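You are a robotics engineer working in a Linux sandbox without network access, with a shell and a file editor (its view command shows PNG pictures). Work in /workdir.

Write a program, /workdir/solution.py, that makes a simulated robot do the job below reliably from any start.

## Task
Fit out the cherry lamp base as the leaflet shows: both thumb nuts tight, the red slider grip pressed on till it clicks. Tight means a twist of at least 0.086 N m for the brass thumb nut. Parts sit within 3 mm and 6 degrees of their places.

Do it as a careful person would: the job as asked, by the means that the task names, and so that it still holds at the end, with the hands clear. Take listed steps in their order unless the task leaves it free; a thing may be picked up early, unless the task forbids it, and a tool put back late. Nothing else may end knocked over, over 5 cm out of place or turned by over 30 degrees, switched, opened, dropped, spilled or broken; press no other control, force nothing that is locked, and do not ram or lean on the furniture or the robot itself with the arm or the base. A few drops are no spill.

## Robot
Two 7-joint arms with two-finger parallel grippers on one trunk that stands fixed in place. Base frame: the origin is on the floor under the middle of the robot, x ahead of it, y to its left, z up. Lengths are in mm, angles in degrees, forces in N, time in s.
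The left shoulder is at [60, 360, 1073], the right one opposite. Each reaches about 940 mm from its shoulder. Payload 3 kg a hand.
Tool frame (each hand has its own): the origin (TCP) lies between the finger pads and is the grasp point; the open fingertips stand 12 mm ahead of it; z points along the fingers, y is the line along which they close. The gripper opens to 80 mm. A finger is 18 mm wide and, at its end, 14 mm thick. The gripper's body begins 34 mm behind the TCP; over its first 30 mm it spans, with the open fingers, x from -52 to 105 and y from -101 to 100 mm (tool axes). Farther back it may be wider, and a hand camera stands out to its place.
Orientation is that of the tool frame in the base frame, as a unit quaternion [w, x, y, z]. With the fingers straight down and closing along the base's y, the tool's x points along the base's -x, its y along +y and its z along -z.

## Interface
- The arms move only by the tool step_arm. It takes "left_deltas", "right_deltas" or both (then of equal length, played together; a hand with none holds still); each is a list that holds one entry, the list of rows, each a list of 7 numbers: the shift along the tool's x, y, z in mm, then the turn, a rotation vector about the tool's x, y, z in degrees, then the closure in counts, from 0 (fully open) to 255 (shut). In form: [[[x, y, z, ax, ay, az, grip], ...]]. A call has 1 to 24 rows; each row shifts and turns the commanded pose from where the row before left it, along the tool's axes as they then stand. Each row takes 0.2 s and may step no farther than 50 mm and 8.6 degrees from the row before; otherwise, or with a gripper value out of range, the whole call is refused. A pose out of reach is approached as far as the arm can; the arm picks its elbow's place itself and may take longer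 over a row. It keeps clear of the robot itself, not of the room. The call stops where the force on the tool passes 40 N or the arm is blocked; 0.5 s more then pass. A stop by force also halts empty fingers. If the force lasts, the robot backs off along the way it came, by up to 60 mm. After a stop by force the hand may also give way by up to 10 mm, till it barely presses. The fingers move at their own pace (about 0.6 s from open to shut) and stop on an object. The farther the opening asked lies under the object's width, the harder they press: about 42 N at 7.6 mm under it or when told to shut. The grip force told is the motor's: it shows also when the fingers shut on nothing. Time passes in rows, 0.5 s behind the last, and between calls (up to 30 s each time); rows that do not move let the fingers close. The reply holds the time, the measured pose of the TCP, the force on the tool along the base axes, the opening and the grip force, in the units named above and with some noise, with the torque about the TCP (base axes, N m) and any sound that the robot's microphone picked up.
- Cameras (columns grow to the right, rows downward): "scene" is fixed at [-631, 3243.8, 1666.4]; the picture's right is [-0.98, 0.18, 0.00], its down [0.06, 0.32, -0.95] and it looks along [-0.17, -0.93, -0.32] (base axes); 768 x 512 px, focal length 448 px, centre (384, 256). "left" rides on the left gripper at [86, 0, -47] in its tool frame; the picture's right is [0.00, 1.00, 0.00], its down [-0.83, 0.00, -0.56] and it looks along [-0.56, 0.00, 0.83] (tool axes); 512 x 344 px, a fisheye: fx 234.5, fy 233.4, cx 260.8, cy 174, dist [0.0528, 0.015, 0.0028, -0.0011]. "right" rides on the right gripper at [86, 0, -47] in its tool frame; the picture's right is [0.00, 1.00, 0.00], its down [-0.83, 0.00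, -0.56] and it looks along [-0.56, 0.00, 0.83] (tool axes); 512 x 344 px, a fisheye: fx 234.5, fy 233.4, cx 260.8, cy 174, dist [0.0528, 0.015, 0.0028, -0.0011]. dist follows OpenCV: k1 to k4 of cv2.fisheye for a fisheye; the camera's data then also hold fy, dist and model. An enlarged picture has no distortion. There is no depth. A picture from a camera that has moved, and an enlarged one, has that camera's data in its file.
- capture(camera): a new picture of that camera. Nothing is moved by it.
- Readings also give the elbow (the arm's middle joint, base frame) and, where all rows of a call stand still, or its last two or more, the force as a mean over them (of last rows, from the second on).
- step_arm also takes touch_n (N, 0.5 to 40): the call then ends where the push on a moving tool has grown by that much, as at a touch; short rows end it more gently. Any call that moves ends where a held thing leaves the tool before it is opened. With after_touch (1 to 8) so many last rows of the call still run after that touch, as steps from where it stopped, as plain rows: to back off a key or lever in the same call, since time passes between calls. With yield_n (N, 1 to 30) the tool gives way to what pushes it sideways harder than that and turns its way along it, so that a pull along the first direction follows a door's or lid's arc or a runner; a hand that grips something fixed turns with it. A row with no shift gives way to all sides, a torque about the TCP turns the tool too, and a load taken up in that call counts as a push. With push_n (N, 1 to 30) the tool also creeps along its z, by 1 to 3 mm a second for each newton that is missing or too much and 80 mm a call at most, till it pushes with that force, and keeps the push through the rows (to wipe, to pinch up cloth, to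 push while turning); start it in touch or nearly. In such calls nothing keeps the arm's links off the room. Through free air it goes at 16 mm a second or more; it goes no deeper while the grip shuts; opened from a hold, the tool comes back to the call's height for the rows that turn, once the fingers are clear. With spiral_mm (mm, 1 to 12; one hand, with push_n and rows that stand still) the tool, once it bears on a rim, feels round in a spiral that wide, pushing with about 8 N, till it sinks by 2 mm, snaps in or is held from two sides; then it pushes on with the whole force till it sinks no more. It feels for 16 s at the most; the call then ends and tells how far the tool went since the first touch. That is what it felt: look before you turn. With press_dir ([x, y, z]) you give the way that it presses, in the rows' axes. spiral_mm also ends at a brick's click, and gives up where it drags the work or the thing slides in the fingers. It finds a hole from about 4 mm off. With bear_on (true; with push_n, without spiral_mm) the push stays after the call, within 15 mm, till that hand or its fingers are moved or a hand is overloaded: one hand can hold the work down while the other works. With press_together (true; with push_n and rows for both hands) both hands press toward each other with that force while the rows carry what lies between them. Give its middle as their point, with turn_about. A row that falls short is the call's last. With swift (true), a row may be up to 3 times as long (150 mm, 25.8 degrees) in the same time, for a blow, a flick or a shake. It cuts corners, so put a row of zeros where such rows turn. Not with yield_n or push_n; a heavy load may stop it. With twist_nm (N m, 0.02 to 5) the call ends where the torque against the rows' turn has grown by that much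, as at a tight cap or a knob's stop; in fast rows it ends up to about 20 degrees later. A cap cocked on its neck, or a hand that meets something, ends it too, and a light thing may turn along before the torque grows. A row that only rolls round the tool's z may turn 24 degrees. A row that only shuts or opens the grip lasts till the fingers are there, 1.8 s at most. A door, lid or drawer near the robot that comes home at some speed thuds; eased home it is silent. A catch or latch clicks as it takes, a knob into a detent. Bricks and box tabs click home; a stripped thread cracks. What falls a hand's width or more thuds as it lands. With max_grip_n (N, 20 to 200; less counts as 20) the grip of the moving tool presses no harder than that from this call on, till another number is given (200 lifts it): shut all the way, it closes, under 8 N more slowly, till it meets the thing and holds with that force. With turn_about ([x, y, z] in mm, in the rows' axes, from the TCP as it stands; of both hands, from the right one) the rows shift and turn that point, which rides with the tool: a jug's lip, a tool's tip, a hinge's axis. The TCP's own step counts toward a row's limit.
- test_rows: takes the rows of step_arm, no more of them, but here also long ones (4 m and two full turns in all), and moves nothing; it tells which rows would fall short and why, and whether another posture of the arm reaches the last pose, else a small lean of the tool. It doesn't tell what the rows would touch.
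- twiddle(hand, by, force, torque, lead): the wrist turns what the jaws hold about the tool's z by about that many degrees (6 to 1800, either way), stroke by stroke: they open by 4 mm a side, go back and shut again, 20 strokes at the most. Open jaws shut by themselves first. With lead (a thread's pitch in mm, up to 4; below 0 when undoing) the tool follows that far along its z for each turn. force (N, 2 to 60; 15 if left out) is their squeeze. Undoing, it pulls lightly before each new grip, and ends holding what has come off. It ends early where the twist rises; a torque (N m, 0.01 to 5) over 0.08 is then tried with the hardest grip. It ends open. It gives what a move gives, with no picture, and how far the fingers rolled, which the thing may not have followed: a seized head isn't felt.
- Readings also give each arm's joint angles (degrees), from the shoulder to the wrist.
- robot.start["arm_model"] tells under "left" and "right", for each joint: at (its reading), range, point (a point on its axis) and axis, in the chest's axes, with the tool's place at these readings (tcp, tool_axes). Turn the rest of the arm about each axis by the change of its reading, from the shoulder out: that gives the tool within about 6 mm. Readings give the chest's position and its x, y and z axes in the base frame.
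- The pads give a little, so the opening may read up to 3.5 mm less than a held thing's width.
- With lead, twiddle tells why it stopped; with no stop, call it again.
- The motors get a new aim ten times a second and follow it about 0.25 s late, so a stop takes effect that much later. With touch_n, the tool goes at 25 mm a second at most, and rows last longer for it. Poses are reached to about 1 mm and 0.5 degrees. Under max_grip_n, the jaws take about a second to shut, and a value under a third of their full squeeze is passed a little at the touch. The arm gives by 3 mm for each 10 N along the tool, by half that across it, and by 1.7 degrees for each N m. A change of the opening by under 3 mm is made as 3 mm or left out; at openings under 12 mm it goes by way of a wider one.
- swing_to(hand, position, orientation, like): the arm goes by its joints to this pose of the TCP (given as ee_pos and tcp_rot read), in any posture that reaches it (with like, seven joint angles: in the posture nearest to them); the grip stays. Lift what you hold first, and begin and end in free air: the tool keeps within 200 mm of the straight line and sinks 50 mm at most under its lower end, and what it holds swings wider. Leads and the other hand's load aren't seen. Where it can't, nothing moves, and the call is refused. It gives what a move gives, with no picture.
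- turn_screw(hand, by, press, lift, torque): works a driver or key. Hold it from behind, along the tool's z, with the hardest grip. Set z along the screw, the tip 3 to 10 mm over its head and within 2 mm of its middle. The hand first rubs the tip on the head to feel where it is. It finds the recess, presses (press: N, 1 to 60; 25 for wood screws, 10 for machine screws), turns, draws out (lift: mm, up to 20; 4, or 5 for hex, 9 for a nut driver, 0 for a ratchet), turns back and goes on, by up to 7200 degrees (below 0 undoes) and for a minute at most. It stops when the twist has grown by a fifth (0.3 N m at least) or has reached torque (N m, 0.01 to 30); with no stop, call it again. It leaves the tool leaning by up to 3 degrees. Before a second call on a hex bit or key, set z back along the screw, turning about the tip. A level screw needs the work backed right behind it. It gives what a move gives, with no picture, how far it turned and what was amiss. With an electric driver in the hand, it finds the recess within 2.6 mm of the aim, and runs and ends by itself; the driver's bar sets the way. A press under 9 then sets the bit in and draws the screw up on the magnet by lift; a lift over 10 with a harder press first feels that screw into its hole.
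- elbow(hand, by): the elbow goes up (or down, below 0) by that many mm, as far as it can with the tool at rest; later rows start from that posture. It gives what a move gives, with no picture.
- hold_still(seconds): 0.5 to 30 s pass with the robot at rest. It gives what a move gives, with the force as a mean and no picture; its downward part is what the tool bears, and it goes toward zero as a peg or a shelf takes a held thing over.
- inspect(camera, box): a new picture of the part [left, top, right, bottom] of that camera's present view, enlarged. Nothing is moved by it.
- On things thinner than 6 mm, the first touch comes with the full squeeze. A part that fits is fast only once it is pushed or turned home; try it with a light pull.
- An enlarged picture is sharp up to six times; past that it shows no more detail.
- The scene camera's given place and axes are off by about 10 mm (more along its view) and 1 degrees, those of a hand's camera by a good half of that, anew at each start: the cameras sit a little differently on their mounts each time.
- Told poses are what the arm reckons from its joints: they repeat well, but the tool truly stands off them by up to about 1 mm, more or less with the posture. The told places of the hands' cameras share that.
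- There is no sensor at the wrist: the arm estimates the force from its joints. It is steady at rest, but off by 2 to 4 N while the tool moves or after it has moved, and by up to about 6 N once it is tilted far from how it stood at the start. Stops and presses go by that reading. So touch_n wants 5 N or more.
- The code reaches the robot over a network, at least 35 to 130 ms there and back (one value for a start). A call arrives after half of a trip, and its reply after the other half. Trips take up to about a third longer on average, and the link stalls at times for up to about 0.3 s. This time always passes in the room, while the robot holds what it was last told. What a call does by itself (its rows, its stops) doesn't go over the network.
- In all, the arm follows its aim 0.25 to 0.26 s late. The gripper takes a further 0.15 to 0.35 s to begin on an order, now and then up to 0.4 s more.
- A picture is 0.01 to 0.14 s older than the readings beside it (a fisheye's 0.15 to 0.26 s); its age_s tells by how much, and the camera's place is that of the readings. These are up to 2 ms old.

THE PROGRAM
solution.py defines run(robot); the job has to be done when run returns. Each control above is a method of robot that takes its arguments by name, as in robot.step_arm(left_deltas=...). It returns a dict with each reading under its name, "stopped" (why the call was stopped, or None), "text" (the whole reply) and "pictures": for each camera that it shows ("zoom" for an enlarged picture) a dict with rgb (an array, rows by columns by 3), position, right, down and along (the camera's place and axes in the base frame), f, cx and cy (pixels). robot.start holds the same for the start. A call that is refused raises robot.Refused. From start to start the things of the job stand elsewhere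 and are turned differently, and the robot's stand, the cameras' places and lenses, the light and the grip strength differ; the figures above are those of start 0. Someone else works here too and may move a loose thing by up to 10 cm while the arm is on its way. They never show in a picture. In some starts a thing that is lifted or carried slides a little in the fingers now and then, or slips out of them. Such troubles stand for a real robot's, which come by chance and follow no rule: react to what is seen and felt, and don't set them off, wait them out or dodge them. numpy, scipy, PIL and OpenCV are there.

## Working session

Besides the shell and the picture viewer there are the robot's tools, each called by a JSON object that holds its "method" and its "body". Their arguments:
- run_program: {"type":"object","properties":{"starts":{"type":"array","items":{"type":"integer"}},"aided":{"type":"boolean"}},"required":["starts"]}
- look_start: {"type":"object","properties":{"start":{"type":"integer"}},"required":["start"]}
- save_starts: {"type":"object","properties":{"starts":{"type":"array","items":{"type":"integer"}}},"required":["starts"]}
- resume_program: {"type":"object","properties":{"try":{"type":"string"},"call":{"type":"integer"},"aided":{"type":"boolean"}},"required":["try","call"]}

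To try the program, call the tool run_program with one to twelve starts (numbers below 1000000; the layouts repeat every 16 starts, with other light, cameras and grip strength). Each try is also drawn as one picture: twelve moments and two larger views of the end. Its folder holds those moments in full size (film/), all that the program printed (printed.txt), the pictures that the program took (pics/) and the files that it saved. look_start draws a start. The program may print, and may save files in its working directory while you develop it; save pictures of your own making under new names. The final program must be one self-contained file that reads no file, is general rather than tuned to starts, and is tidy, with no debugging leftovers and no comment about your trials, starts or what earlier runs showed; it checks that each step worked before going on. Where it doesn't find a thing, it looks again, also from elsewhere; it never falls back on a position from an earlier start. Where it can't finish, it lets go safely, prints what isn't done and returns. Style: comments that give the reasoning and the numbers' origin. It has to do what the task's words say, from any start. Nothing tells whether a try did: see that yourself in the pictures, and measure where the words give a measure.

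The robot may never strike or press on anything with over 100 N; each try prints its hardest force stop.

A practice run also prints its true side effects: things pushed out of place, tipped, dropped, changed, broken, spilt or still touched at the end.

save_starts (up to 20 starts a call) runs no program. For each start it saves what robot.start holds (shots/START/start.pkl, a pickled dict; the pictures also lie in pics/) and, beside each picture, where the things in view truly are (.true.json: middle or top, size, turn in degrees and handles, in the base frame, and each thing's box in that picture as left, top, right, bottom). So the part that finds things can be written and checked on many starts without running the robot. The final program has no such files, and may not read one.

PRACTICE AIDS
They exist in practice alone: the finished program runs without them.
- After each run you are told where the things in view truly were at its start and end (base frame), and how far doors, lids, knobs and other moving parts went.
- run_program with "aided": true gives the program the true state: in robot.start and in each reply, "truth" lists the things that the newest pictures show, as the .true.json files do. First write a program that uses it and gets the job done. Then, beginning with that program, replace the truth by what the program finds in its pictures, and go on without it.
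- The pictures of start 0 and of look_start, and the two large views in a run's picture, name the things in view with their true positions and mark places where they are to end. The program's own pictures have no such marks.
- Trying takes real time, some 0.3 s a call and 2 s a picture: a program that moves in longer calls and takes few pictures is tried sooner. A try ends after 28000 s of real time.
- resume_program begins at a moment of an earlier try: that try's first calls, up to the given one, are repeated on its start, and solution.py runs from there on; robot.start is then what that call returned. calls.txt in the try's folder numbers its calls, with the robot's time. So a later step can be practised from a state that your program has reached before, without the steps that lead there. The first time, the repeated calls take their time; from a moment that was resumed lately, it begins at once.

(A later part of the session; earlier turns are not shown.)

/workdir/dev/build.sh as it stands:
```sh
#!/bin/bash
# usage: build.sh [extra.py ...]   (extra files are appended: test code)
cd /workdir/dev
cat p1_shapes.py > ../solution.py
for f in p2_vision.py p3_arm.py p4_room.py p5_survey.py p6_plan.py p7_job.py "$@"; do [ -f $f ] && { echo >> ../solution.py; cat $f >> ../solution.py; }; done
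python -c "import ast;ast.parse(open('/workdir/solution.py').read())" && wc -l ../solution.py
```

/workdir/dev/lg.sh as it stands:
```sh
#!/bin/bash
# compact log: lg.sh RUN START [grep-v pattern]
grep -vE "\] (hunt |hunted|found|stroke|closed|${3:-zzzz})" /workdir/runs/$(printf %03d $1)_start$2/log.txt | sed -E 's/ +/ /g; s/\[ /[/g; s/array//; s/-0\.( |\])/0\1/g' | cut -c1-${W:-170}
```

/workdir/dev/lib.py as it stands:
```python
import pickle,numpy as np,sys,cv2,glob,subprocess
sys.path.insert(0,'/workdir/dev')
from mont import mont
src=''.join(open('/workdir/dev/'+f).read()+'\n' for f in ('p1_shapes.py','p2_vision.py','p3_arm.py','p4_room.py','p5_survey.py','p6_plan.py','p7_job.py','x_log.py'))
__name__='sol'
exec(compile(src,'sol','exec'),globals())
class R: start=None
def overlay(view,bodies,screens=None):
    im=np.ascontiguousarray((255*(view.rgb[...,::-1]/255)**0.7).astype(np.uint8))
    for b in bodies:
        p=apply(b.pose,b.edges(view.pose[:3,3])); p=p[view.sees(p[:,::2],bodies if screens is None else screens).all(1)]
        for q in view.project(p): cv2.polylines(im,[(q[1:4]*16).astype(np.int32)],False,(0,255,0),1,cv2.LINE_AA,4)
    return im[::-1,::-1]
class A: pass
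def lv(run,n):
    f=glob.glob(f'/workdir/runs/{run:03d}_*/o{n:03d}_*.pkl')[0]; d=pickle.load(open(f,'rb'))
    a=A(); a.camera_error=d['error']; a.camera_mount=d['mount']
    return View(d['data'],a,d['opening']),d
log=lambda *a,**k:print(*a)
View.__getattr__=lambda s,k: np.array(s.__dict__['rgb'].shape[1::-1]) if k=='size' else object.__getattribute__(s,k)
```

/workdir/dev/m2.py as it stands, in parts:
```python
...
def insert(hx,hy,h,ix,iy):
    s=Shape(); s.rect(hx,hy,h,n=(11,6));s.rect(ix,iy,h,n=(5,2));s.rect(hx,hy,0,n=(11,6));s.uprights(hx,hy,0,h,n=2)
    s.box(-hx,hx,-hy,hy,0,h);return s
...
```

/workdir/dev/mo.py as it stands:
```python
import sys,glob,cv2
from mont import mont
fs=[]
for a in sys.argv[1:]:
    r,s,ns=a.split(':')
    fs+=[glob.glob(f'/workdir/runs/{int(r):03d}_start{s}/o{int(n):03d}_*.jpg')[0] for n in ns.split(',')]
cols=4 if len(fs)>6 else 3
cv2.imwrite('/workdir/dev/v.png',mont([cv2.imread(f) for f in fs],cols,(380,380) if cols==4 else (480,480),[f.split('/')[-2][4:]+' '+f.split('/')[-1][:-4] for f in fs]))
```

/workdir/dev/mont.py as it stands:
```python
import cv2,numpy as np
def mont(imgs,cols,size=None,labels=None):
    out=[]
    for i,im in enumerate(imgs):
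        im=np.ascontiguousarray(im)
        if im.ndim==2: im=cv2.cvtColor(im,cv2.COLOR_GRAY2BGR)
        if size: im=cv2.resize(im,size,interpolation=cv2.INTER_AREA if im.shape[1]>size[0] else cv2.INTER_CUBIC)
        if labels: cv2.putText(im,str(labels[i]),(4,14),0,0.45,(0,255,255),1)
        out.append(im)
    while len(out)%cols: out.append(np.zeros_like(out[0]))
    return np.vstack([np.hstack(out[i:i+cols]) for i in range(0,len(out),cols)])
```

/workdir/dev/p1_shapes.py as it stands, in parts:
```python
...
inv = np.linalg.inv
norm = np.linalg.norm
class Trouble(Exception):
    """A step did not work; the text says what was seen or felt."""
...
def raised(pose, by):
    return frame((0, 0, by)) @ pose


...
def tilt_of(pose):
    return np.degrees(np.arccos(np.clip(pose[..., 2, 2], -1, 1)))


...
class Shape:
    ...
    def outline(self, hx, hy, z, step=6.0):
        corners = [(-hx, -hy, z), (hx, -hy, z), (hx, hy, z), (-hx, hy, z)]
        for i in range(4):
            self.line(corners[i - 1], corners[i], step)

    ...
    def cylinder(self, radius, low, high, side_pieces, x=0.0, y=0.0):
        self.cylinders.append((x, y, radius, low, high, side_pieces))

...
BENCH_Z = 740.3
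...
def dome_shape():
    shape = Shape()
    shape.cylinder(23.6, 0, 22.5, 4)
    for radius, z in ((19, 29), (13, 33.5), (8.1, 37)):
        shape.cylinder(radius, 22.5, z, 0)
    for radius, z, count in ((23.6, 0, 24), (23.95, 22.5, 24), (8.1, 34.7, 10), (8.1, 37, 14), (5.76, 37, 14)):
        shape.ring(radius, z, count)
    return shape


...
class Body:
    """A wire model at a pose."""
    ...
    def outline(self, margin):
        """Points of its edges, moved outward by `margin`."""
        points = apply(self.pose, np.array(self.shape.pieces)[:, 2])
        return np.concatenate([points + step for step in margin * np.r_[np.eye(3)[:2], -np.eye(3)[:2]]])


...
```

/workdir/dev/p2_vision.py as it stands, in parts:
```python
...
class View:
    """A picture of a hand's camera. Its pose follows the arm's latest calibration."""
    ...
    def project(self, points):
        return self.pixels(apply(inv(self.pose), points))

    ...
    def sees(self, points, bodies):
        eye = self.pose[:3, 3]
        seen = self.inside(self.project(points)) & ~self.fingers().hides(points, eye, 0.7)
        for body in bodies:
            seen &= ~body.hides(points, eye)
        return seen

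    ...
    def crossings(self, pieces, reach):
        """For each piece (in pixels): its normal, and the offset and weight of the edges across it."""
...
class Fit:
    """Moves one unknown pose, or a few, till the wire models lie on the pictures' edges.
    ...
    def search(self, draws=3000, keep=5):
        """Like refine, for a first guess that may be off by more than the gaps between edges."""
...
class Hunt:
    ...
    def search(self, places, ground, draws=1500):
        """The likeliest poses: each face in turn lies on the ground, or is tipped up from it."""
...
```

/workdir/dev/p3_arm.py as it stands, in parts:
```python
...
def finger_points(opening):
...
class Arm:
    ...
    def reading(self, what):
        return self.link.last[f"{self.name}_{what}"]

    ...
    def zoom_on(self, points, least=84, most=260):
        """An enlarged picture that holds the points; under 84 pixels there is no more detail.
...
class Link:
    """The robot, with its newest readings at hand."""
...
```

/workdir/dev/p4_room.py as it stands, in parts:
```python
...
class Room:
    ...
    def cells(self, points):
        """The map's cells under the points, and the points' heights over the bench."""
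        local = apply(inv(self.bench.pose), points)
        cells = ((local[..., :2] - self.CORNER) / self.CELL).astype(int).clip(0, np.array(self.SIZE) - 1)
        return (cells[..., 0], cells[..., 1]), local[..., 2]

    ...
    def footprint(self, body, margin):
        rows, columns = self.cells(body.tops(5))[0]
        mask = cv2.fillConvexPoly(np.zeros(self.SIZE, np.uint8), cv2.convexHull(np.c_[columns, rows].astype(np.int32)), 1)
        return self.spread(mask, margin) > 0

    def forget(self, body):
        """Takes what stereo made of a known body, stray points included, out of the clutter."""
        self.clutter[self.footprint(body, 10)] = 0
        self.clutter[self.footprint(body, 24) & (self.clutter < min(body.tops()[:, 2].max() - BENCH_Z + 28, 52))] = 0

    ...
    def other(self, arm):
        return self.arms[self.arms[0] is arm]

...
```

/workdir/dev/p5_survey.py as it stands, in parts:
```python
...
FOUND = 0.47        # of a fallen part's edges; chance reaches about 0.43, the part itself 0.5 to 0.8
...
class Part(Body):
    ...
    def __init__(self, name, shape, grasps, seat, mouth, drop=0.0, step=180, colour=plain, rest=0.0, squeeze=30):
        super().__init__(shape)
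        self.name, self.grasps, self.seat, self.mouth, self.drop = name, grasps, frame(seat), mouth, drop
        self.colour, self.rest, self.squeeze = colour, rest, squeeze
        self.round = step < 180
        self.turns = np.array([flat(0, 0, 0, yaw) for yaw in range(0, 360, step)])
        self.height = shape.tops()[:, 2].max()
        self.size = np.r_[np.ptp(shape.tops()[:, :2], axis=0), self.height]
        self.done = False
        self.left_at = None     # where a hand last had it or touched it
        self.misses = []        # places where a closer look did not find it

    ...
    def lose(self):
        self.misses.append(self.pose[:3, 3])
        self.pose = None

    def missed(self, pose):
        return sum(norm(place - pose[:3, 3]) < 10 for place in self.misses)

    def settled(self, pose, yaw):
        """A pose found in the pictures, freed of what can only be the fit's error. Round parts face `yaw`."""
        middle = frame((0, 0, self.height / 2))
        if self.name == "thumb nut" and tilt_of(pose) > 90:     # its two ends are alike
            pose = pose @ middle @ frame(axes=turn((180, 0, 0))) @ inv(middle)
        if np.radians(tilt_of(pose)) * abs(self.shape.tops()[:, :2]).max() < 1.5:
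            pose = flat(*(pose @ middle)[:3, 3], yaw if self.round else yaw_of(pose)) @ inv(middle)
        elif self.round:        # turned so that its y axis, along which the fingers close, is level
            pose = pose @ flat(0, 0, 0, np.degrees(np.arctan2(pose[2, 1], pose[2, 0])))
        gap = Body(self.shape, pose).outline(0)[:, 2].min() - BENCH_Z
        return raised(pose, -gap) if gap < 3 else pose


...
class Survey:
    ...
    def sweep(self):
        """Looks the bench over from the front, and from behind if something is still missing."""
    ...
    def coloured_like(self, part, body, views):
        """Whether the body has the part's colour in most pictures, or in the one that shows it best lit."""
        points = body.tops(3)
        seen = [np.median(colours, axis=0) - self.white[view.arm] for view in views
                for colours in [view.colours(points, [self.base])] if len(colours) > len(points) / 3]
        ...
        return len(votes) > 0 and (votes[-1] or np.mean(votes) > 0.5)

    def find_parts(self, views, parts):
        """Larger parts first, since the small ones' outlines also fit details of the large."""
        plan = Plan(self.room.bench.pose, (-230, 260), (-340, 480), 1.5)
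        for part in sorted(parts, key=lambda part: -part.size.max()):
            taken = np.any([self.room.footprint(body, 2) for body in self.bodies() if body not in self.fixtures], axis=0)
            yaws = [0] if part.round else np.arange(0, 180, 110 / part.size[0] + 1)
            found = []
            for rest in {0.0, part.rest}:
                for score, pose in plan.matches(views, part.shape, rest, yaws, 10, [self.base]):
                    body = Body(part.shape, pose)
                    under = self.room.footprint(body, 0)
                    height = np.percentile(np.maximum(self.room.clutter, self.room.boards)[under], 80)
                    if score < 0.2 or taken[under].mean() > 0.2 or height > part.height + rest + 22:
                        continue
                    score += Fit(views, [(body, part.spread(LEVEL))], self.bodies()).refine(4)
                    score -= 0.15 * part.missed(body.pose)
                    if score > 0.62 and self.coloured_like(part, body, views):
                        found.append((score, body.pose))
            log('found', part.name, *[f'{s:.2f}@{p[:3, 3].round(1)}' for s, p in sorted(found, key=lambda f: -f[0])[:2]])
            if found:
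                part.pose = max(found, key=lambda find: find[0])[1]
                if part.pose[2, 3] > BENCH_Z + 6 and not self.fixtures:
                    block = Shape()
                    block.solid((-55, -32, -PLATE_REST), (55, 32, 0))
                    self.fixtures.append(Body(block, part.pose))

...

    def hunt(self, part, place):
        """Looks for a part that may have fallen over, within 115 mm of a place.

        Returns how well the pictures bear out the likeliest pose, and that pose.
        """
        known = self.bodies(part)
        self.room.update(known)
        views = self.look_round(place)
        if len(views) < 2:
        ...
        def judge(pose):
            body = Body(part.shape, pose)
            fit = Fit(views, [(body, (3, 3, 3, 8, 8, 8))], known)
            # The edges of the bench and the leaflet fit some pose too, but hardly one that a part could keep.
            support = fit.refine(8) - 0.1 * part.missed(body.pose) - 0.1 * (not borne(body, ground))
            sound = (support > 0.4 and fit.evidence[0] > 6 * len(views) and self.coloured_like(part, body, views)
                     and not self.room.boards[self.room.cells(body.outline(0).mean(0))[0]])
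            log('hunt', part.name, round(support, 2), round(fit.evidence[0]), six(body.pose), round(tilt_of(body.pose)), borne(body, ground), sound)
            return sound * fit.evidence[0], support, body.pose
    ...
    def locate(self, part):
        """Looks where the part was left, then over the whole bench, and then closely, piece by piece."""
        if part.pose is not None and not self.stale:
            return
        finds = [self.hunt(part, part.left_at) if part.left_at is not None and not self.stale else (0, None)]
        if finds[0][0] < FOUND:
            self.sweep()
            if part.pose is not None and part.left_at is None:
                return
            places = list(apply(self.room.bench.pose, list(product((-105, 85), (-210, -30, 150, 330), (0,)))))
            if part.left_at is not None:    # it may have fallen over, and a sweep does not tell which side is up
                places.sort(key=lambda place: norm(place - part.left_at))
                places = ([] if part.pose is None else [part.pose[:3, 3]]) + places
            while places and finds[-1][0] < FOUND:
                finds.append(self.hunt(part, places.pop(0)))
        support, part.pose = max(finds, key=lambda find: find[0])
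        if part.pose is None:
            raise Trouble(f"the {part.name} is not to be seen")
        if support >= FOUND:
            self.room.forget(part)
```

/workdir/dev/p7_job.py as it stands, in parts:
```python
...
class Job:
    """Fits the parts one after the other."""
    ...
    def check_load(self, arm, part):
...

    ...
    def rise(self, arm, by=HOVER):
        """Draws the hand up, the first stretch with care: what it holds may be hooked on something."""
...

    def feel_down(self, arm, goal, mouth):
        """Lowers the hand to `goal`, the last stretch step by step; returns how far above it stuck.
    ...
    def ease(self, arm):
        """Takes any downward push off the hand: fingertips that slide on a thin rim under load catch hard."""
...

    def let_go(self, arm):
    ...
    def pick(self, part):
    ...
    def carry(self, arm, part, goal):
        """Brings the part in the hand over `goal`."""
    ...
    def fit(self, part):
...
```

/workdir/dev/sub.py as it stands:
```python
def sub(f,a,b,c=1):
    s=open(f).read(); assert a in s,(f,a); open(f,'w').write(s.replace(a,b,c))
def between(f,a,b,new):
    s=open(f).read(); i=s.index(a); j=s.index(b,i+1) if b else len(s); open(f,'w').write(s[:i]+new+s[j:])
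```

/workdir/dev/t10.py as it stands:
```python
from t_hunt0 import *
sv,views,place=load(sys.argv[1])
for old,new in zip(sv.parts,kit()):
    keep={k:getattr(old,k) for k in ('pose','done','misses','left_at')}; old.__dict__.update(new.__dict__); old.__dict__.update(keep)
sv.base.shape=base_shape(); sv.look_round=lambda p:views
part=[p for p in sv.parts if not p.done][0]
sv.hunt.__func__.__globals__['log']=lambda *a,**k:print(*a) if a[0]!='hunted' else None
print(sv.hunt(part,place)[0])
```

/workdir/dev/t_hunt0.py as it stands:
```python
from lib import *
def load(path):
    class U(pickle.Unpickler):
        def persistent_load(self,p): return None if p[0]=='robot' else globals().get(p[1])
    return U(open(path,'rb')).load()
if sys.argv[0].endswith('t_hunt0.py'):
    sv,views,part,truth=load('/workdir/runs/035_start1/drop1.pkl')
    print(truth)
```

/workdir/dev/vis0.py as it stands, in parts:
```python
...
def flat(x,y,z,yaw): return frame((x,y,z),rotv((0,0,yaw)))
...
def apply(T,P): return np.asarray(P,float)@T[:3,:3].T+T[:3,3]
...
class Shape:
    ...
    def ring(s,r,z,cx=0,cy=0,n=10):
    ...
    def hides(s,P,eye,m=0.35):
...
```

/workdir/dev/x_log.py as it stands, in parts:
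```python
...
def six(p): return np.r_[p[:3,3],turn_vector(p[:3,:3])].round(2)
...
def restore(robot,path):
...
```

View /workdir/dev/v.png

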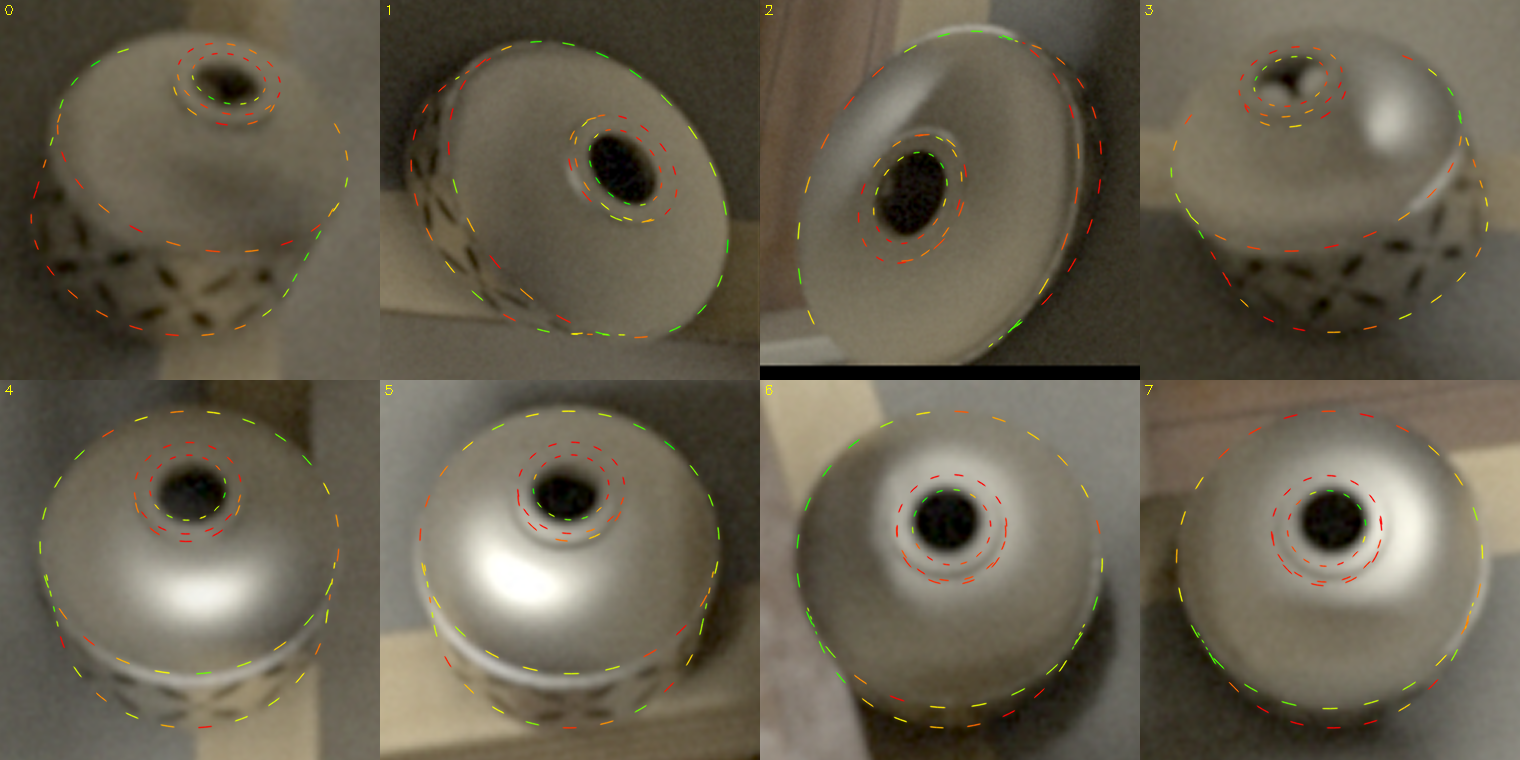

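```bash
cd /workdir/dev && cat > t20.py <<'EOF'
from t_hunt0 import *
import re
def stored(name,kinds,runs=('039','040','041','047'),least=0.4):
    out=[]
    for r in runs:
        for d in sorted(glob.glob(f'/workdir/runs/{r}_*')):
            for l in open(d+'/log.txt'):
                m=re.search(r'\] (\w+) '+name+r' ([\d.]+) .*#(\d+)',l)
                if m and m[1] in kinds and float(m[2])>least:
                    x=pickle.load(open(f'{d}/o{int(m[3]):03d}_{m[1]}.pkl','rb')); a=A(); a.camera_error=x['error']; a.camera_mount=x['mount']
                    out.append((d[-11:],m[1],float(m[2]),View(x['data'],a,x['opening']),x['poses'][0]))
    return out
if sys.argv[0].endswith('t20.py'):
    data=stored('pierced dome',('sight',))
    far=[]
    for n in (3,4):
        sv,views,place=load(f'/workdir/runs/047_start63/hunt{n}.pkl')
        for v in views:
            c=Body(dome_shape(),flat(534.2,-431.3,BENCH_Z)); Fit([v],[(c,(1,1,.01,.01,.01,.01))]).search(); far.append((0,0,0,v,c.pose))
    for name,ds in (('sight',data),('far',far)):
      print(name,len(ds))
      for rs,zs in ((np.arange(4.6,9.1,.3),np.arange(32,38.6,.75)),(np.arange(22.8,25.3,.3),np.arange(19.5,25.6,.75)),(np.arange(22.5,25.3,.3),np.arange(-1.5,3.1,.75))):
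        print('     '+' '.join(f'{r:4.1f}' for r in rs))
        for z in zs[::-1]:
            row=[]
            for r in rs:
                s=Shape(); s.ring(r,z,24 if r>12 else 14); t=[]
                for _,_,_,v,pose in ds:
                    p=apply(pose,np.array(s.pieces)); b=Body(dome_shape(),pose)
                    ok=v.sees(p[:,2],[])&~b.hides(p[:,2],v.pose[:3,3],-1.5) if r>12 else v.sees(p[:,2],[])
                    if ok.any():
                        n,o,w=v.crossings(v.project(p[ok]),3); t.append((w*np.exp(-.5*o**2)).max(1).mean())
                row.append(np.mean(t) if t else 0)
            print(f'{z:4.1f} '+' '.join(f'{100*x:4.0f}' for x in row))
EOF
python t20.py
```

```text
sight 39
      4.6  4.9  5.2  5.5  5.8  6.1  6.4  6.7  7.0  7.3  7.6  7.9  8.2  8.5  8.8
38.0   25   37   37   28   24   29   27   17   15   18   17   15   13   18   22
37.2   12   12   22   69   80   23    3    2    3    7   19   40   40   22   11
36.5   14   20   36   38   37   38   25    9    4    7   20   38   36   26   16
35.8   41   34   21   16   14   16   21   27   32   29   21   15   12   25   35
35.0   30   33   26   20   10   10   22   24   24   26   24   19   18   42   37
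34.2   15   13   24   36   30   19   17   17   13   11   20   35   44   32   18
33.5   12   17   22   21   24   30   22   16   14   18   25   27   23   19   19
32.8   19   21   17   14   12   16   24   31   31   24   16   13   12   16   14
32.0   16   13   10   11   13   18   24   25   24   23   18   11   10   12   11
     22.8 23.1 23.4 23.7 24.0 24.3 24.6 24.9 25.2
25.5   18   27   26   26   23   22   24   22   21
24.8   11   16   26   25   25   23   26   28   26
24.0   14   12   19   26   27   28   29   25   23
23.2   14   11   14   25   36   37   26   23   21
22.5   10   11   18   33   30   35   33   23   21
21.8    8   18   33   28   18   34   40   26   14
21.0   17   30   29   25   21   30   36   23   16
20.2   22   26   28   27   26   26   26   22   16
19.5   25   25   24   28   28   26   21   17   16
     22.5 22.8 23.1 23.4 23.7 24.0 24.3 24.6 24.9 25.2
 3.0   23   26   35   36   26   20   18   21   26   23
 2.2   27   32   34   24   20   24   26   30   24   15
 1.5   30   29   25   16   23   35   37   25   14   12
 0.8   25   24   19   15   37   52   29   12   12   11
 0.0   20   20   17   29   59   39   13   12   11   10
-0.8   18   19   29   52   46   20   14   12   10   10
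-1.5   20   31   46   43   27   19   14   11   10    9
far 8
      4.6  4.9  5.2  5.5  5.8  6.1  6.4  6.7  7.0  7.3  7.6  7.9  8.2  8.5  8.8
38.0   42   40   38   35   31   26   20   13    9    7    6    8    9   11   12
37.2   45   46   45   42   36   28   18   11    7    6    7    8   11   11   11
36.5   46   50   50   46   38   28   18   11    8    8    9   10   13   12   10
35.8   45   49   50   45   37   28   20   15   11   11   12   13   13   11    9
35.0   43   45   44   40   34   29   23   18   15   15   14   15   13   12   12
34.2   39   40   37   34   32   29   26   21   19   16   16   16   14   14   15
33.5   33   33   32   31   29   29   27   25   22   19   16   15   15   16   17
32.8   26   26   27   27   28   27   27   27   25   22   18   16   16   15   15
32.0   22   22   22   24   26   26   27   26   26   25   21   18   16   14   13
     22.8 23.1 23.4 23.7 24.0 24.3 24.6 24.9 25.2
25.5   31   33   34   34   32   31   30   29   27
24.8   26   31   36   38   37   35   33   30   27
24.0   20   27   34   40   42   40   36   32   27
23.2   16   22   31   39   44   44   39   34   30
22.5   14   19   27   36   43   44   42   39   34
21.8   14   18   25   34   40   43   44   42   39
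21.0   13   18   24   31   37   42   44   45   42
20.2   15   18   25   30   35   41   43   45   42
19.5   18   21   25   30   35   39   41   42   38
     22.5 22.8 23.1 23.4 23.7 24.0 24.3 24.6 24.9 25.2
 3.0   22   23   23   24   26   26   27   24   22   19
 2.2   22   22   23   24   27   27   27   24   21   19
 1.5   22   21   23   25   28   28   27   23   19   16
 0.8   21   22   24   27   29   27   26   21   18   16
 0.0   22   24   25   28   29   27   24   20   16   15
-0.8   23   24   27   27   28   25   22   18   16   15
-1.5   24   25   25   26   26   24   20   17   16   16
```

```bash
cd /workdir/dev && python - <<'EOF'
from sub import *
sub('p1_shapes.py','''    shape.cylinder(23.6, 0, 22.5, 4)
''','''    shape.cylinder(23.7, 0, 22.5, 4)
''')
sub('p1_shapes.py','''    for radius, z, count in ((23.6, 0, 24), (23.95, 22.5, 24), (8.1, 34.7, 10), (8.1, 37, 14), (5.76, 37, 14)):
        shape.ring(radius, z, count)
''','''    for radius, z in ((23.7, 0), (24.2, 22.6), (5.65, 37.1)):       # foot, shoulder and hole
        shape.ring(radius, z, 22)
''')
sub('p5_survey.py','''        self.misses.append(self.pose[:3, 3])
        self.pose = None

    def missed(self, pose):
        return sum(norm(place - pose[:3, 3]) < 10 for place in self.misses)
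''','''        self.misses.append(self.pose)
        self.pose = None

    def missed(self, pose):
        """How often the part was not found when looked for in about this pose."""
        middle = (0, 0, self.height / 2)
        return sum(norm(apply(miss - pose, middle)) < 10 and abs(tilt_of(miss) - tilt_of(pose)) < 45
                   for miss in self.misses)
''')
sub('p5_survey.py','# places where a closer look did not find it','# poses in which a closer look did not find it')
sub('p5_survey.py','''            sound = (support > 0.4 and fit.evidence[0] > 6 * len(views) and self.coloured_like(part, body, views)
''','''            sound = (support > 0.4 and fit.evidence[0] > 6 * len(views) and self.coloured_like(part, body, views)
                     and body.outline(0)[:, 2].min() > BENCH_Z - 3
''')
sub('p5_survey.py','''                places = ([] if part.pose is None else [part.pose[:3, 3]]) + places
''','''            if part.pose is not None:
                places.insert(0, part.pose[:3, 3])
                finds.append((0.4, part.pose))      # counts only if the closer looks find nothing
''')
EOF
sed -n '/def locate/,$p' p5_survey.py; cat x_resume.py resume.txt x_t6.py; for n in 3 4 5; do python t10.py ../runs/047_start63/hunt$n.pkl | grep -E "True$|result"; done
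```

```text
    def locate(self, part):
        """Looks where the part was left, then over the whole bench, and then closely, piece by piece."""
        if part.pose is not None and not self.stale:
            return
        finds = [self.hunt(part, part.left_at) if part.left_at is not None and not self.stale else (0, None)]
        if finds[0][0] < FOUND:
            self.sweep()
            if part.pose is not None and part.left_at is None:
                return
            places = list(apply(self.room.bench.pose, list(product((-105, 85), (-210, -30, 150, 330), (0,)))))
            if part.left_at is not None:    # it may have fallen over, and a sweep does not tell which side is up
                places.sort(key=lambda place: norm(place - part.left_at))
            if part.pose is not None:
                places.insert(0, part.pose[:3, 3])
                finds.append((0.4, part.pose))      # counts only if the closer looks find nothing
            while places and finds[-1][0] < FOUND:
                finds.append(self.hunt(part, places.pop(0)))
        support, part.pose = max(finds, key=lambda find: find[0])
        if part.pose is None:
            raise Trouble(f"the {part.name} is not to be seen")
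        if support >= FOUND:
            self.room.forget(part)

def run(robot):
    job=restore(robot,open('/workdir/dev/resume.txt').read().strip())
    job.work(); job.leave()
    print([p.name for p in job.parts if not p.done])
/workdir/runs/034_start18/state_c97.pkl

def run(robot):
    link=Link(robot); link.last=dict(robot.start); 
    st={'g':255}
    def go(dz,g=None,**k):
        if g is not None: st['g']=g
        r=robot.step_arm(right_deltas=[[[0,0,-dz,0,0,0,st['g']]]],**k); st['r']=r
        return f"z{r['right_ee_pos'][2]-12-785.6:.1f} x{r['right_ee_pos'][0]-746.4:.1f} f{r['right_force'][2]:.0f} w{r['right_grip_width']}"+(' STOP'+r['stopped'][58:72] if r['stopped'] else '')
    def to(h): return go(h-(st['r']['right_ee_pos'][2]-12-785.6))
    print(go(3)); print(go(0,33)); 
    for h in (2.0,2.5,3,3.5,4,4.5,5,5.5,6,2.0,2.5,3,3.5,4,4.5):
        to(h+3); to(h); a=to(h); b=go(0,255,max_grip_n=30); c=go(-1); d=go(0,33)
        print(h,'|',a,'| shut',b,'| press',c,'| open',d)
result pierced dome 0
hunt pierced dome 0.44 48 [ 534.1  -430.89  740.62    0.47    1.49  -77.97] 1 True True
hunt pierced dome 0.44 48 [ 534.1  -430.81  740.66    0.18    1.63  -69.09] 2 True True
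hunt pierced dome 0.44 47 [ 534.07 -430.89  740.67   -0.16    1.71 -111.32] 1 True True
hunt pierced dome 0.42 42 [ 535.43 -431.7   739.15    1.8    -4.87 -110.08] 4 True True
hunt pierced dome 0.44 47 [ 534.01 -430.86  740.61    0.52    1.6   -60.21] 2 True True
hunt pierced dome 0.44 47 [ 534.15 -430.86  740.62    0.32    1.54  -90.56] 1 True True
hunt pierced dome 0.44 47 [ 534.02 -430.87  740.65    0.52    1.58  -61.58] 2 True True
hunt pierced dome 0.42 42 [ 535.51 -431.73  739.23    0.6    -4.98  -79.86] 5 True True
hunt pierced dome 0.44 48 [ 534.17 -430.85  740.65    0.1     1.5   -85.86] 1 True True
hunt pierced dome 0.44 48 [ 534.11 -430.84  740.67    0.29    1.57  -69.09] 1 True True
result pierced dome 48 0.44 [ 534.45 -431.18  740.3     0.      0.    -89.98] 0
result pierced dome 0
```

```bash
cd /workdir/dev && python - <<'EOF'
from sub import *
s=open('p5_survey.py').read()
i=s.index('    def locate(self, part):')
s=s[:i]+'''    def track(self, part, place):
        """The part's pose near a place, or None. A weak find needs a second look from right around it."""
        support, pose = self.hunt(part, place)
        return pose if pose is None or support >= FOUND else self.hunt(part, pose[:3, 3])[1]

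    def locate(self, part):
        """Looks where the part was left, then over the whole bench, and then closely, piece by piece."""
        if part.pose is not None and not self.stale:
            return
        pose = None if part.left_at is None or self.stale else self.track(part, part.left_at)
        if pose is None:
            self.sweep()
            if part.pose is not None and part.left_at is None:
                return
            places = list(apply(self.room.bench.pose, list(product((-105, 85), (-210, -30, 150, 330), (0,)))))
            if part.left_at is not None:
                places.sort(key=lambda place: norm(place - part.left_at))
            if part.pose is not None:       # it may have fallen over, and a sweep does not tell which side is up
                places.insert(0, part.pose[:3, 3])
            while places and pose is None:
                pose = self.track(part, places.pop(0))
        if pose is not None:
            part.pose = pose
        if part.pose is None:
            raise Trouble(f"the {part.name} is not to be seen")
        self.room.forget(part)
'''
open('p5_survey.py','w').write(s)
sub('p5_survey.py','''                    under = self.room.footprint(body, 0)
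                    height = np.percentile(np.maximum(self.room.clutter, self.room.boards)[under], 80)
                    if score < 0.2 or taken[under].mean() > 0.2 or height > part.height + rest + 22:
''','''                    if score < 0.2 or taken[self.room.footprint(body, 0)].mean() > 0.2 or self.room.overtops(body):
''')
sub('p5_survey.py','''            sound = (support > 0.4 and fit.evidence[0] > 6 * len(views) and self.coloured_like(part, body, views)
                     and body.outline(0)[:, 2].min() > BENCH_Z - 3
                     and not self.room.boards[self.room.cells(body.outline(0).mean(0))[0]])
''','''            sound = (support > 0.4 and fit.evidence[0] > 6 * len(views) and self.has_room(part, body)
                     and self.coloured_like(part, body, views))
''')
sub('p5_survey.py','''    def hunt(self, part, place):''','''    def has_room(self, part, body):
        """Whether the part can be where the body is: not sunk into the bench, nor where something else is."""
        points = body.outline(0)
        twins = [other.pose for other in self.parts if other.done and other.name == part.name]
        return (points[:, 2].min() > BENCH_Z - 3 and not self.room.boards[self.room.cells(points.mean(0))[0]]
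                and not self.room.overtops(body) and all(norm((body.pose - twin)[:2, 3]) > 8 for twin in twins))

    def hunt(self, part, place):''')
sub('p4_room.py','''    def forget(self, body):''','''    def overtops(self, body):
        """Whether stereo, which strays by up to 22 mm, has shown something taller in the body's place."""
        heights = np.maximum(self.clutter, self.boards)[self.footprint(body, 0)]
        return BENCH_Z + np.percentile(heights, 80) > body.outline(0)[:, 2].max() + 22

    def forget(self, body):''')
EOF
cat > x_t7.py <<'EOF'

def truth_of(link,name):
    return [(np.round(t.get('centre',t.get('middle')),1).tolist(),{k:v for k,v in t.items() if k not in('centre','name','box','handles')}) for t in link.truth if name in t['name']][:1]
_c2=Link.call
def _c(self,tool,**k):
    r=_c2(self,tool,**k)
    if r.get('truth') and r.get('pictures'): self.truth=r['truth']
    return r
Link.call=_c
def put_down(self, arm, part, goal):
    short = self.feel_down(arm, raised(goal @ inv(arm.held), -0.3), 3)
    def snap(tag):
        b=Body(part.shape,goal); v=arm.zoom_on(b.outline(16))
        log('snap',tag,(arm.pose-arm.aim)[:3,3].round(1),arm.reading('force'),arm.opening,truth_of(self.link,'grip'),view=v,bodies=[b])
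    log('goal',six(goal),apply(goal,(0,0,6.35)).round(1),'part low',(Body(part.shape,goal).outline(0)[:,2].min()-BENCH_Z).round(1),'finger low',(apply(goal@inv(arm.held),finger_points(30))[:,2].min()-BENCH_Z).round(1))
    snap('down'); self.ease(arm); snap('eased')
    part.pose=None
    self.let_go(arm); snap('open')
    self.rise(arm); snap('up')
Job.put_down=put_down
def run(robot):
    job=restore(robot,'/workdir/runs/047_start82/state_c640.pkl'); part=job.parts[6]
    for i in range(3):
        way=job.pick(part); job.carry(way.arm,part,way.goal); job.check_load(way.arm,part)
        if way.final: break
        job.put_down(way.arm,part,way.goal)
EOF
./build.sh x_log.py x_t7.py
```

```text
2343 ../solution.py
```

{"method": "resume_program", "body": {"try": "047_start82", "call": 640, "aided": true}}

```text
start 82: the program ran to its end; ended at 1513 s after 154 calls; force stops 0; side effects: none; picture: runs/048_start82/film.png
truly, at the start (base frame, mm): cherry lamp base middle [811.0, -231.0, 785.0], turned -83.0 degrees; pocket liner middle [844.0, 46.0, 753.0], turned 101.0 degrees; dimmer module middle [623.0, 6.0, 760.0], turned 74.0 degrees; dimmer insert middle [589.0, -130.0, 745.0], turned -35.0 degrees; stepped switch plate middle [792.0, -462.0, 756.0], turned 0.0 degrees; pierced dome middle [568.0, -324.0, 758.0], turned 24.0 degrees; brass thumb nut middle [639.0, -194.0, 745.0], turned 15.0 degrees; brass thumb nut middle [656.0, -454.0, 745.0], turned -132.0 degrees; slider grip middle [625.0, -496.0, 746.0], turned 99.0 degrees; small buffing block middle [587.0, 150.0, 758.0], turned -84.0 degrees; dusting brush middle [662.0, 110.0, 775.0], turned -90.0 degrees; filler wax stick middle [652.0, 170.0, 771.0], turned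 -90.0 degrees; sealed polish flask middle [712.0, 165.0, 776.0], turned -90.0 degrees
truly, at the end (base frame, mm): cherry lamp base middle [811.0, -231.0, 785.0], turned -83.0 degrees; pocket liner middle [785.0, -234.0, 769.0], turned 97.0 degrees; dimmer module middle [785.0, -234.0, 783.0], turned -84.0 degrees; dimmer insert middle [785.0, -234.0, 791.0], turned -83.0 degrees; stepped switch plate middle [786.0, -233.0, 790.0], turned -83.0 degrees; pierced dome middle [568.0, -324.0, 758.0], turned 24.0 degrees; brass thumb nut middle [780.0, -188.0, 799.0], turned 49.0 degrees; brass thumb nut middle [790.0, -280.0, 799.0], turned -125.0 degrees; slider grip middle [610.0, -468.0, 746.0], turned -80.0 degrees
```

```bash
cd /workdir/dev; W=230 ./lg.sh 48 82 | grep -v " hunt"; python mo.py 48:82:$(grep -E "snap" ../runs/048_start82/log.txt | sed 's/.*#//' | paste -sd,)
```

```text
[1276 c653] result slider grip 91 0.68 [606.13 -465.96 746.04 0.98 88.82 -1.66] 89
[1276 c653] plan slider grip right merit -0.4 w 26.7 cost 1.818033988749895 at [13. 0. 13.] leans 19 48 yaws 178 0 clear [12. 8.] elbow [0. 0.] to (([612., -468.]), 22)
[1306 c657] sight slider grip 0.56 [-0.93 -0.6 0.05 0. 0 0.68] #5
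[1312 c662] down [-0.1 0.3 0.5] [1.4, -0.6, 1.2] -0.8 -0.3 0.2
[1315 c666] load slider grip 0.38 [0.13 -0.21 0.41 0.01 0.03 -0.04] 26.3 w 0.01 3.76 #6
[1325 c672] load slider grip 0.75 [0.16 -0.02 2.02 0 -2.27 0.02] 26.3 #7
[1333 c679] down [0.1 -0.2 1.1] [-1.8, -1.3, 4.5] 0.0 0.3 -0.3 -0.3 0.1
[1333 c679] goal [612.14 -467.66 742.2 0. -22. 0. ] [609.8 -467.7 748.1] part low 0.0 finger low 1.5
[1334 c681] snap down [0.4 -0.3 1.2] [-1.8, -1.4, 5.0] 26.3 [([609.0, -467.0, 748.0], {'size': [12.0, 27.0, 13.0], 'yaw': 180.0, 'tilt': 69, 'foot_top_z': [740.0, 756.0]})] #8
[1336 c684] snap eased [0.4 -0.3 -0.5] [-1.5, -1.3, 2.3] 26.3 [([609.0, -467.0, 748.0], {'size': [12.0, 27.0, 13.0], 'yaw': 180.0, 'tilt': 69, 'foot_top_z': [740.0, 756.0]})] #9
[1339 c687] snap open [0.5 -0.3 -0.5] [-1.5, -1.4, 2.1] 34.3 [([610.0, -467.0, 746.0], {'size': [12.0, 27.0, 13.0], 'yaw': -81.0, 'tilt': 90, 'foot_top_z': [740.0, 752.0]})] #10
[1343 c691] snap up [0.3 0.3 -0.6] [-0.5, -2.3, 2.2] 34.3 [([610.0, -467.0, 746.0], {'size': [12.0, 27.0, 13.0], 'yaw': -81.0, 'tilt': 90, 'foot_top_z': [740.0, 752.0]})] #11
[1361 c704] result slider grip 82 0.64 [603.69 -467.37 746.22 -0.01 89.5 -1.9 ] 89
[1361 c704] plan slider grip right merit -0.4 w 26.7 cost 1.818033988749895 at [13. 0. 13.] leans 20 48 yaws 179 0 clear [12. 8.] elbow [0. 0.] to (([612., -468.]), 22)
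[1392 c708] sight slider grip 0.67 [-0.12 -0.66 -0.01 0. 0. 1.54] #16
[1398 c713] down [-0.2 0.2 0.1] [0.6, -0.6, 0.6] 0.4 0.1 -0.3
[1401 c717] load slider grip 0.41 [0.13 -0.34 0.4 0.01 -0.22 -0.03] 26.2 w 0.05 1.18 #17
[1411 c723] load slider grip 0.74 [-0.16 -0.04 -0.31 -0.01 -2.43 0.2 ] 26.2 #18
[1419 c730] down [-0.1 -0.1 0.5] [0.0, -1.5, 5.3] 0.0 0.2 0.2 -0.1 -0.5
[1419 c730] goal [612.14 -467.66 742.2 0. -22. 0. ] [609.8 -467.7 748.1] part low 0.0 finger low 3.5
[1420 c732] snap down [0.1 -0.4 0.8] [0.0, -1.5, 5.1] 26.2 [([609.0, -467.0, 748.0], {'size': [12.0, 27.0, 13.0], 'yaw': 1.0, 'tilt': 20, 'foot_top_z': [740.0, 757.0]})] #19
[1422 c735] snap eased [0.1 -0.2 0.2] [-0.3, -1.6, 4.0] 26.2 [([609.0, -467.0, 749.0], {'size': [12.0, 27.0, 13.0], 'yaw': 1.0, 'tilt': 20, 'foot_top_z': [741.0, 758.0]})] #20
[1425 c739] snap open [0.1 -0.2 -0.5] [-0.4, -1.6, 4.0] 34.1 [([612.0, -469.0, 746.0], {'size': [12.0, 27.0, 13.0], 'yaw': 4.0, 'tilt': 0, 'foot_top_z': [740.0, 753.0]})] #21
[1429 c743] snap up [0.1 -0.3 0.3] [-0.3, 1.9, 3.7] 34.1 [([612.0, -469.0, 746.0], {'size': [12.0, 27.0, 13.0], 'yaw': 4.0, 'tilt': 0, 'foot_top_z': [740.0, 753.0]})] #22
[1448 c756] result slider grip 81 0.65 [605.09 -469.61 746.29 -3.59 90.03 1.46] 90
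[1448 c756] plan slider grip right merit -0.4 w 26.7 cost 1.818033988749895 at [13. 0. 13.] leans 20 48 yaws -177 0 clear [12. 8.] elbow [0. 0.] to (([612., -468.]), 22)
[1475 c760] sight slider grip 0.61 [-0.72 -0.9 0.05 0. 0 1.04] #27
[1482 c765] down [0.3 -0.5 0.3] [0.9, -1.2, 0.8] 0.3 0.4 -0.0
[1485 c769] load slider grip 0.25 [-0.01 0.41 -0.01 0.05 0. -0.07] 26.0 w -0.02 -0.35 #28
[1495 c775] load slider grip 0.7 [0.02 0.01 3.66 0. -3.64 0.1 ] 26.0 #29
[1502 c782] down [0.1 0.2 2.3] [-1.8, -1.1, 10.5] -0.2 0.2 0.2 0.1 0.9
[1502 c782] goal [612.14 -467.66 742.2 0. -22. 0. ] [609.8 -467.7 748.1] part low 0.0 finger low 0.4
[1504 c784] snap down [-0.1 0.4 2.5] [-1.7, -1.2, 10.4] 26.0 [([609.0, -468.0, 748.0], {'size': [12.0, 27.0, 13.0], 'yaw': 178.0, 'tilt': 72, 'foot_top_z': [740.0, 756.0]})] #30
[1506 c787] snap eased [-0.1 0.4 -0.4] [-0.5, -1.1, 3.2] 26.0 [([609.0, -468.0, 748.0], {'size': [12.0, 27.0, 13.0], 'yaw': 178.0, 'tilt': 71, 'foot_top_z': [740.0, 756.0]})] #31
[1508 c790] snap open [-0.1 0.4 -0.4] [-0.4, -1.2, 2.9] 34.0 [([610.0, -468.0, 746.0], {'size': [12.0, 27.0, 13.0], 'yaw': -80.0, 'tilt': 90, 'foot_top_z': [740.0, 752.0]})] #32
[1512 c794] snap up [-0.2 -0.3 -0.2] [-0.4, -3.0, 2.1] 34.0 [([610.0, -468.0, 746.0], {'size': [12.0, 27.0, 13.0], 'yaw': -80.0, 'tilt': 90, 'foot_top_z': [740.0, 752.0]})] #33
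```

View /workdir/dev/v.png

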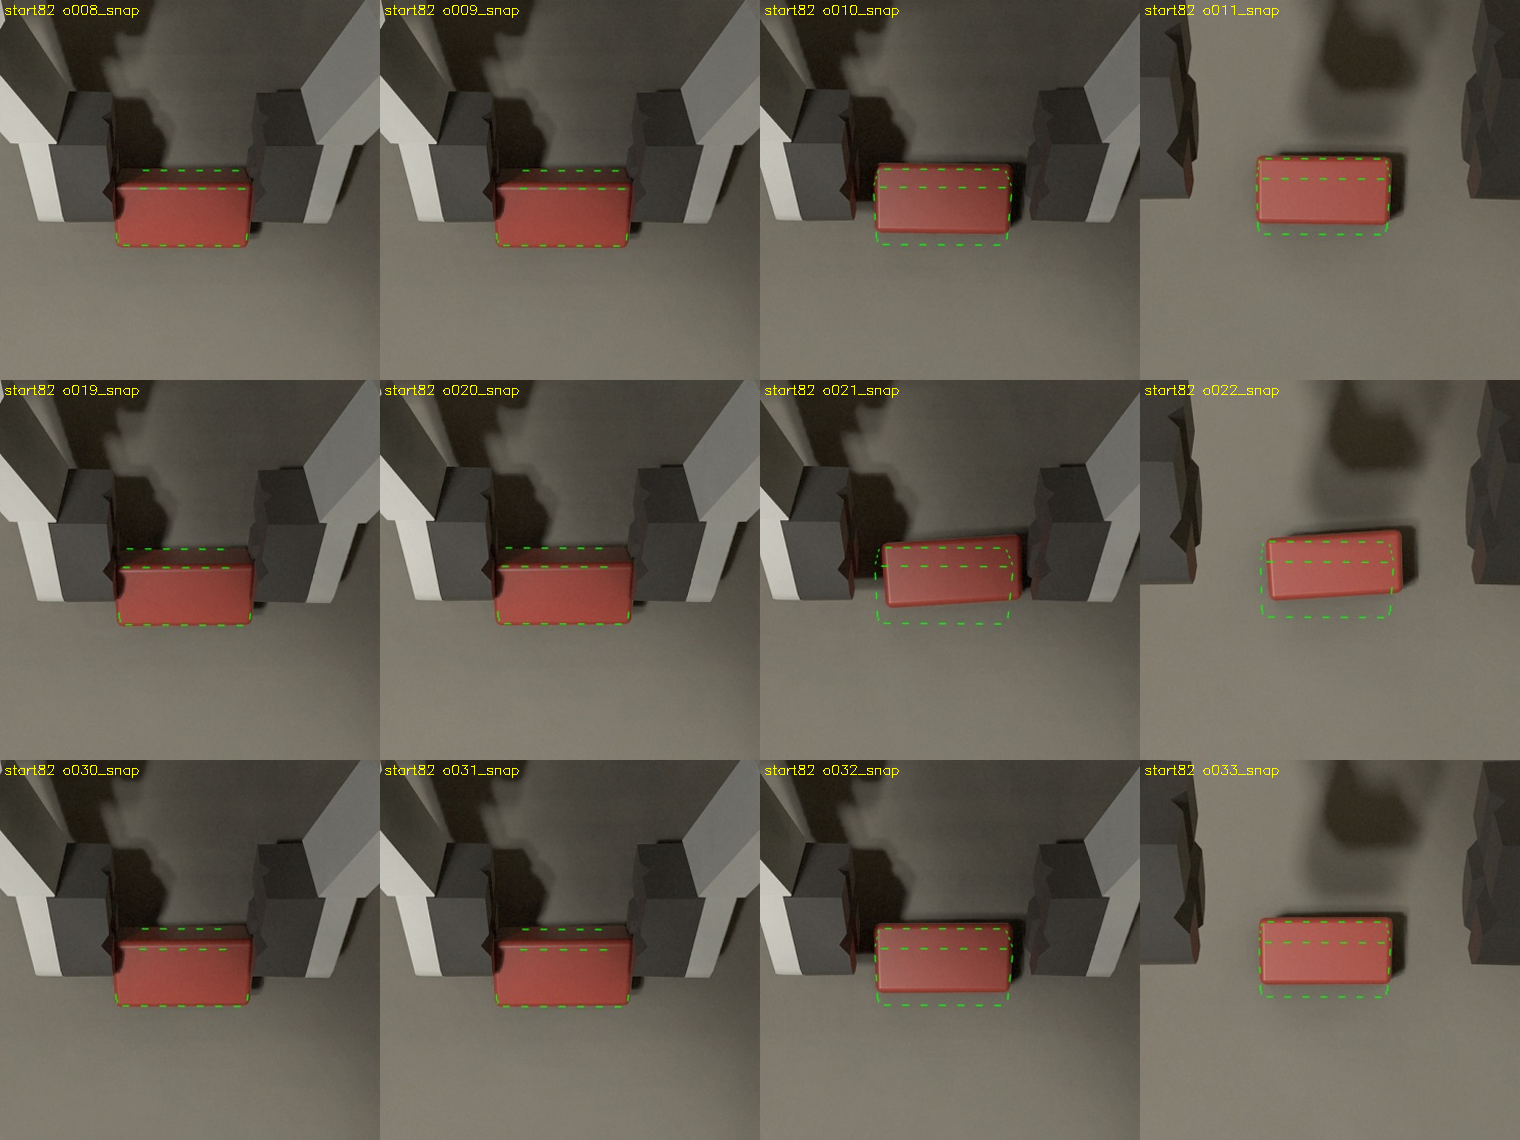

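```bash
cd /workdir/dev; ls -la ../runs/03[3-7]*/drop*.pkl | head -40; cat t_hunt.py x_drop.py
```

```text
from t_hunt0 import *
import time,lib
def cases(args):
    for a in args:
        r,s,ns=a.split(':')
        for n in (ns.split(',') if ns else range(1,9)):
            f=f'/workdir/runs/{int(r):03d}_start{s}/drop{n}.pkl'
            if glob.glob(f): yield f'{r}:{s}:{n}',f
def fresh(sv):
    for old,new in zip(sv.parts,kit()):
        keep={k:getattr(old,k) for k in ('pose','done','misses','left_at') if hasattr(old,k)}
        old.__dict__.update(new.__dict__); old.__dict__.update(keep)
def crop(view,bodies,centre,half=70):
    im=overlay(view,bodies); h,w=im.shape[:2]
    p=view.project(np.array([centre]))[0]; p=np.array([w-1-p[0],h-1-p[1]])
    k=int(view.data['f']*half/norm(view.pose[:3,3]-centre))
    return cv2.getRectSubPix(np.ascontiguousarray(im),(2*k,2*k),tuple(map(float,p)))
if sys.argv[0].endswith('t_hunt.py'):
  ims=[];names=[]
  for name,f in cases(sys.argv[1:]):
    sv,views,part,truth=load(f); fresh(sv)
    ts=[t for t in truth if part.name.split()[-1] in t['name']]
    lines=[]
    globals()['log']=lambda *a,**k:lines.append(a)
    sv.look_round=lambda place:views
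    sv.hunt.__func__.__globals__['log']=globals()['log']
    t0=time.time(); sv.hunt(part,part.left_at); dt=time.time()-t0
    pts=np.array(part.shape.pieces)[:,2]; mid=(pts.min(0)+pts.max(0))/2
    c=apply(part.pose,mid) if part.pose is not None else None
    t=min(ts,key=lambda t:norm(np.array(t['centre'])-(c if c is not None else part.left_at))) if ts else None
    sup=[(float(l[2]),l[3],l[5]) for l in sorted([l for l in lines if l[0]=='hunt'][-6:],key=lambda l:-l[3])[:3]]
    print(name,part.name,f'{dt:.0f}s','truth',t and (t['centre'],t['yaw'],t['tilt'],round(norm((t['centre']-part.left_at)[:2]))),'| found',c is not None and (c.round(1),round(tilt_of(part.pose))),'err',c is not None and t and round(norm(c-t['centre']),1),sup,flush=True)
    if t:
      for v in views[1:3]:
        ims.append(crop(v,[part] if c is not None else [],np.array(t['centre']),max(25,0.8*max(t['size'])))); names.append(name)
  cv2.imwrite('/workdir/dev/v%s.png'%__import__('os').environ.get('V',''),mont(ims,6,(250,250),names))

def run(robot):
    parts=kit(); job=Job(Link(robot),parts); sv=job.survey
    sv.sweep()
    rnd=np.random.default_rng(int(abs(sv.base.pose[0,3]*100)))
    n=0
    for part in [parts[i] for i in rnd.permutation(8)]:
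        try:
            way=job.pick(part); arm=way.arm
            spots=job.planner.spots(part)
            onbase=rnd.random()<0.6
            for _ in range(30):
                p=apply(sv.base.pose,(rnd.uniform(-130,130),rnd.uniform(-70,10),0)) if onbase else spots[rnd.integers(len(spots))][:3,3]
                hand=hand_down((p[0],p[1],BENCH_Z+150),rnd.uniform(-90,90),rnd.uniform(-15,15))
                if job.room.reaches(arm,[hand])[0]: break
            job.room.travel(arm,hand)
            d=rnd.normal(size=2)*12
            arm.closure=0
            arm.rows([(d[0],d[1],0,0,0,0)]*4)
            arm.hold(None,None)
            job.link.call('hold_still',seconds=1.5)
            sv.room.update(sv.bodies(part))
            views=sv.look_round(part.left_at)
            r=job.link.call('capture',camera=arm.name)
            n+=1
            truth=r.get('truth')
            with open(f"drop{n}.pkl",'wb') as f: _P(f).dump((sv,views,part,truth))
            log('dropped',part.name,part.left_at.round(),len(views))
        except Trouble as t:
            log('TROUBLE',t)
            job.free_hands(part)ls: cannot access '../runs/03[3-7]*/drop*.pkl': No such file or directory
```

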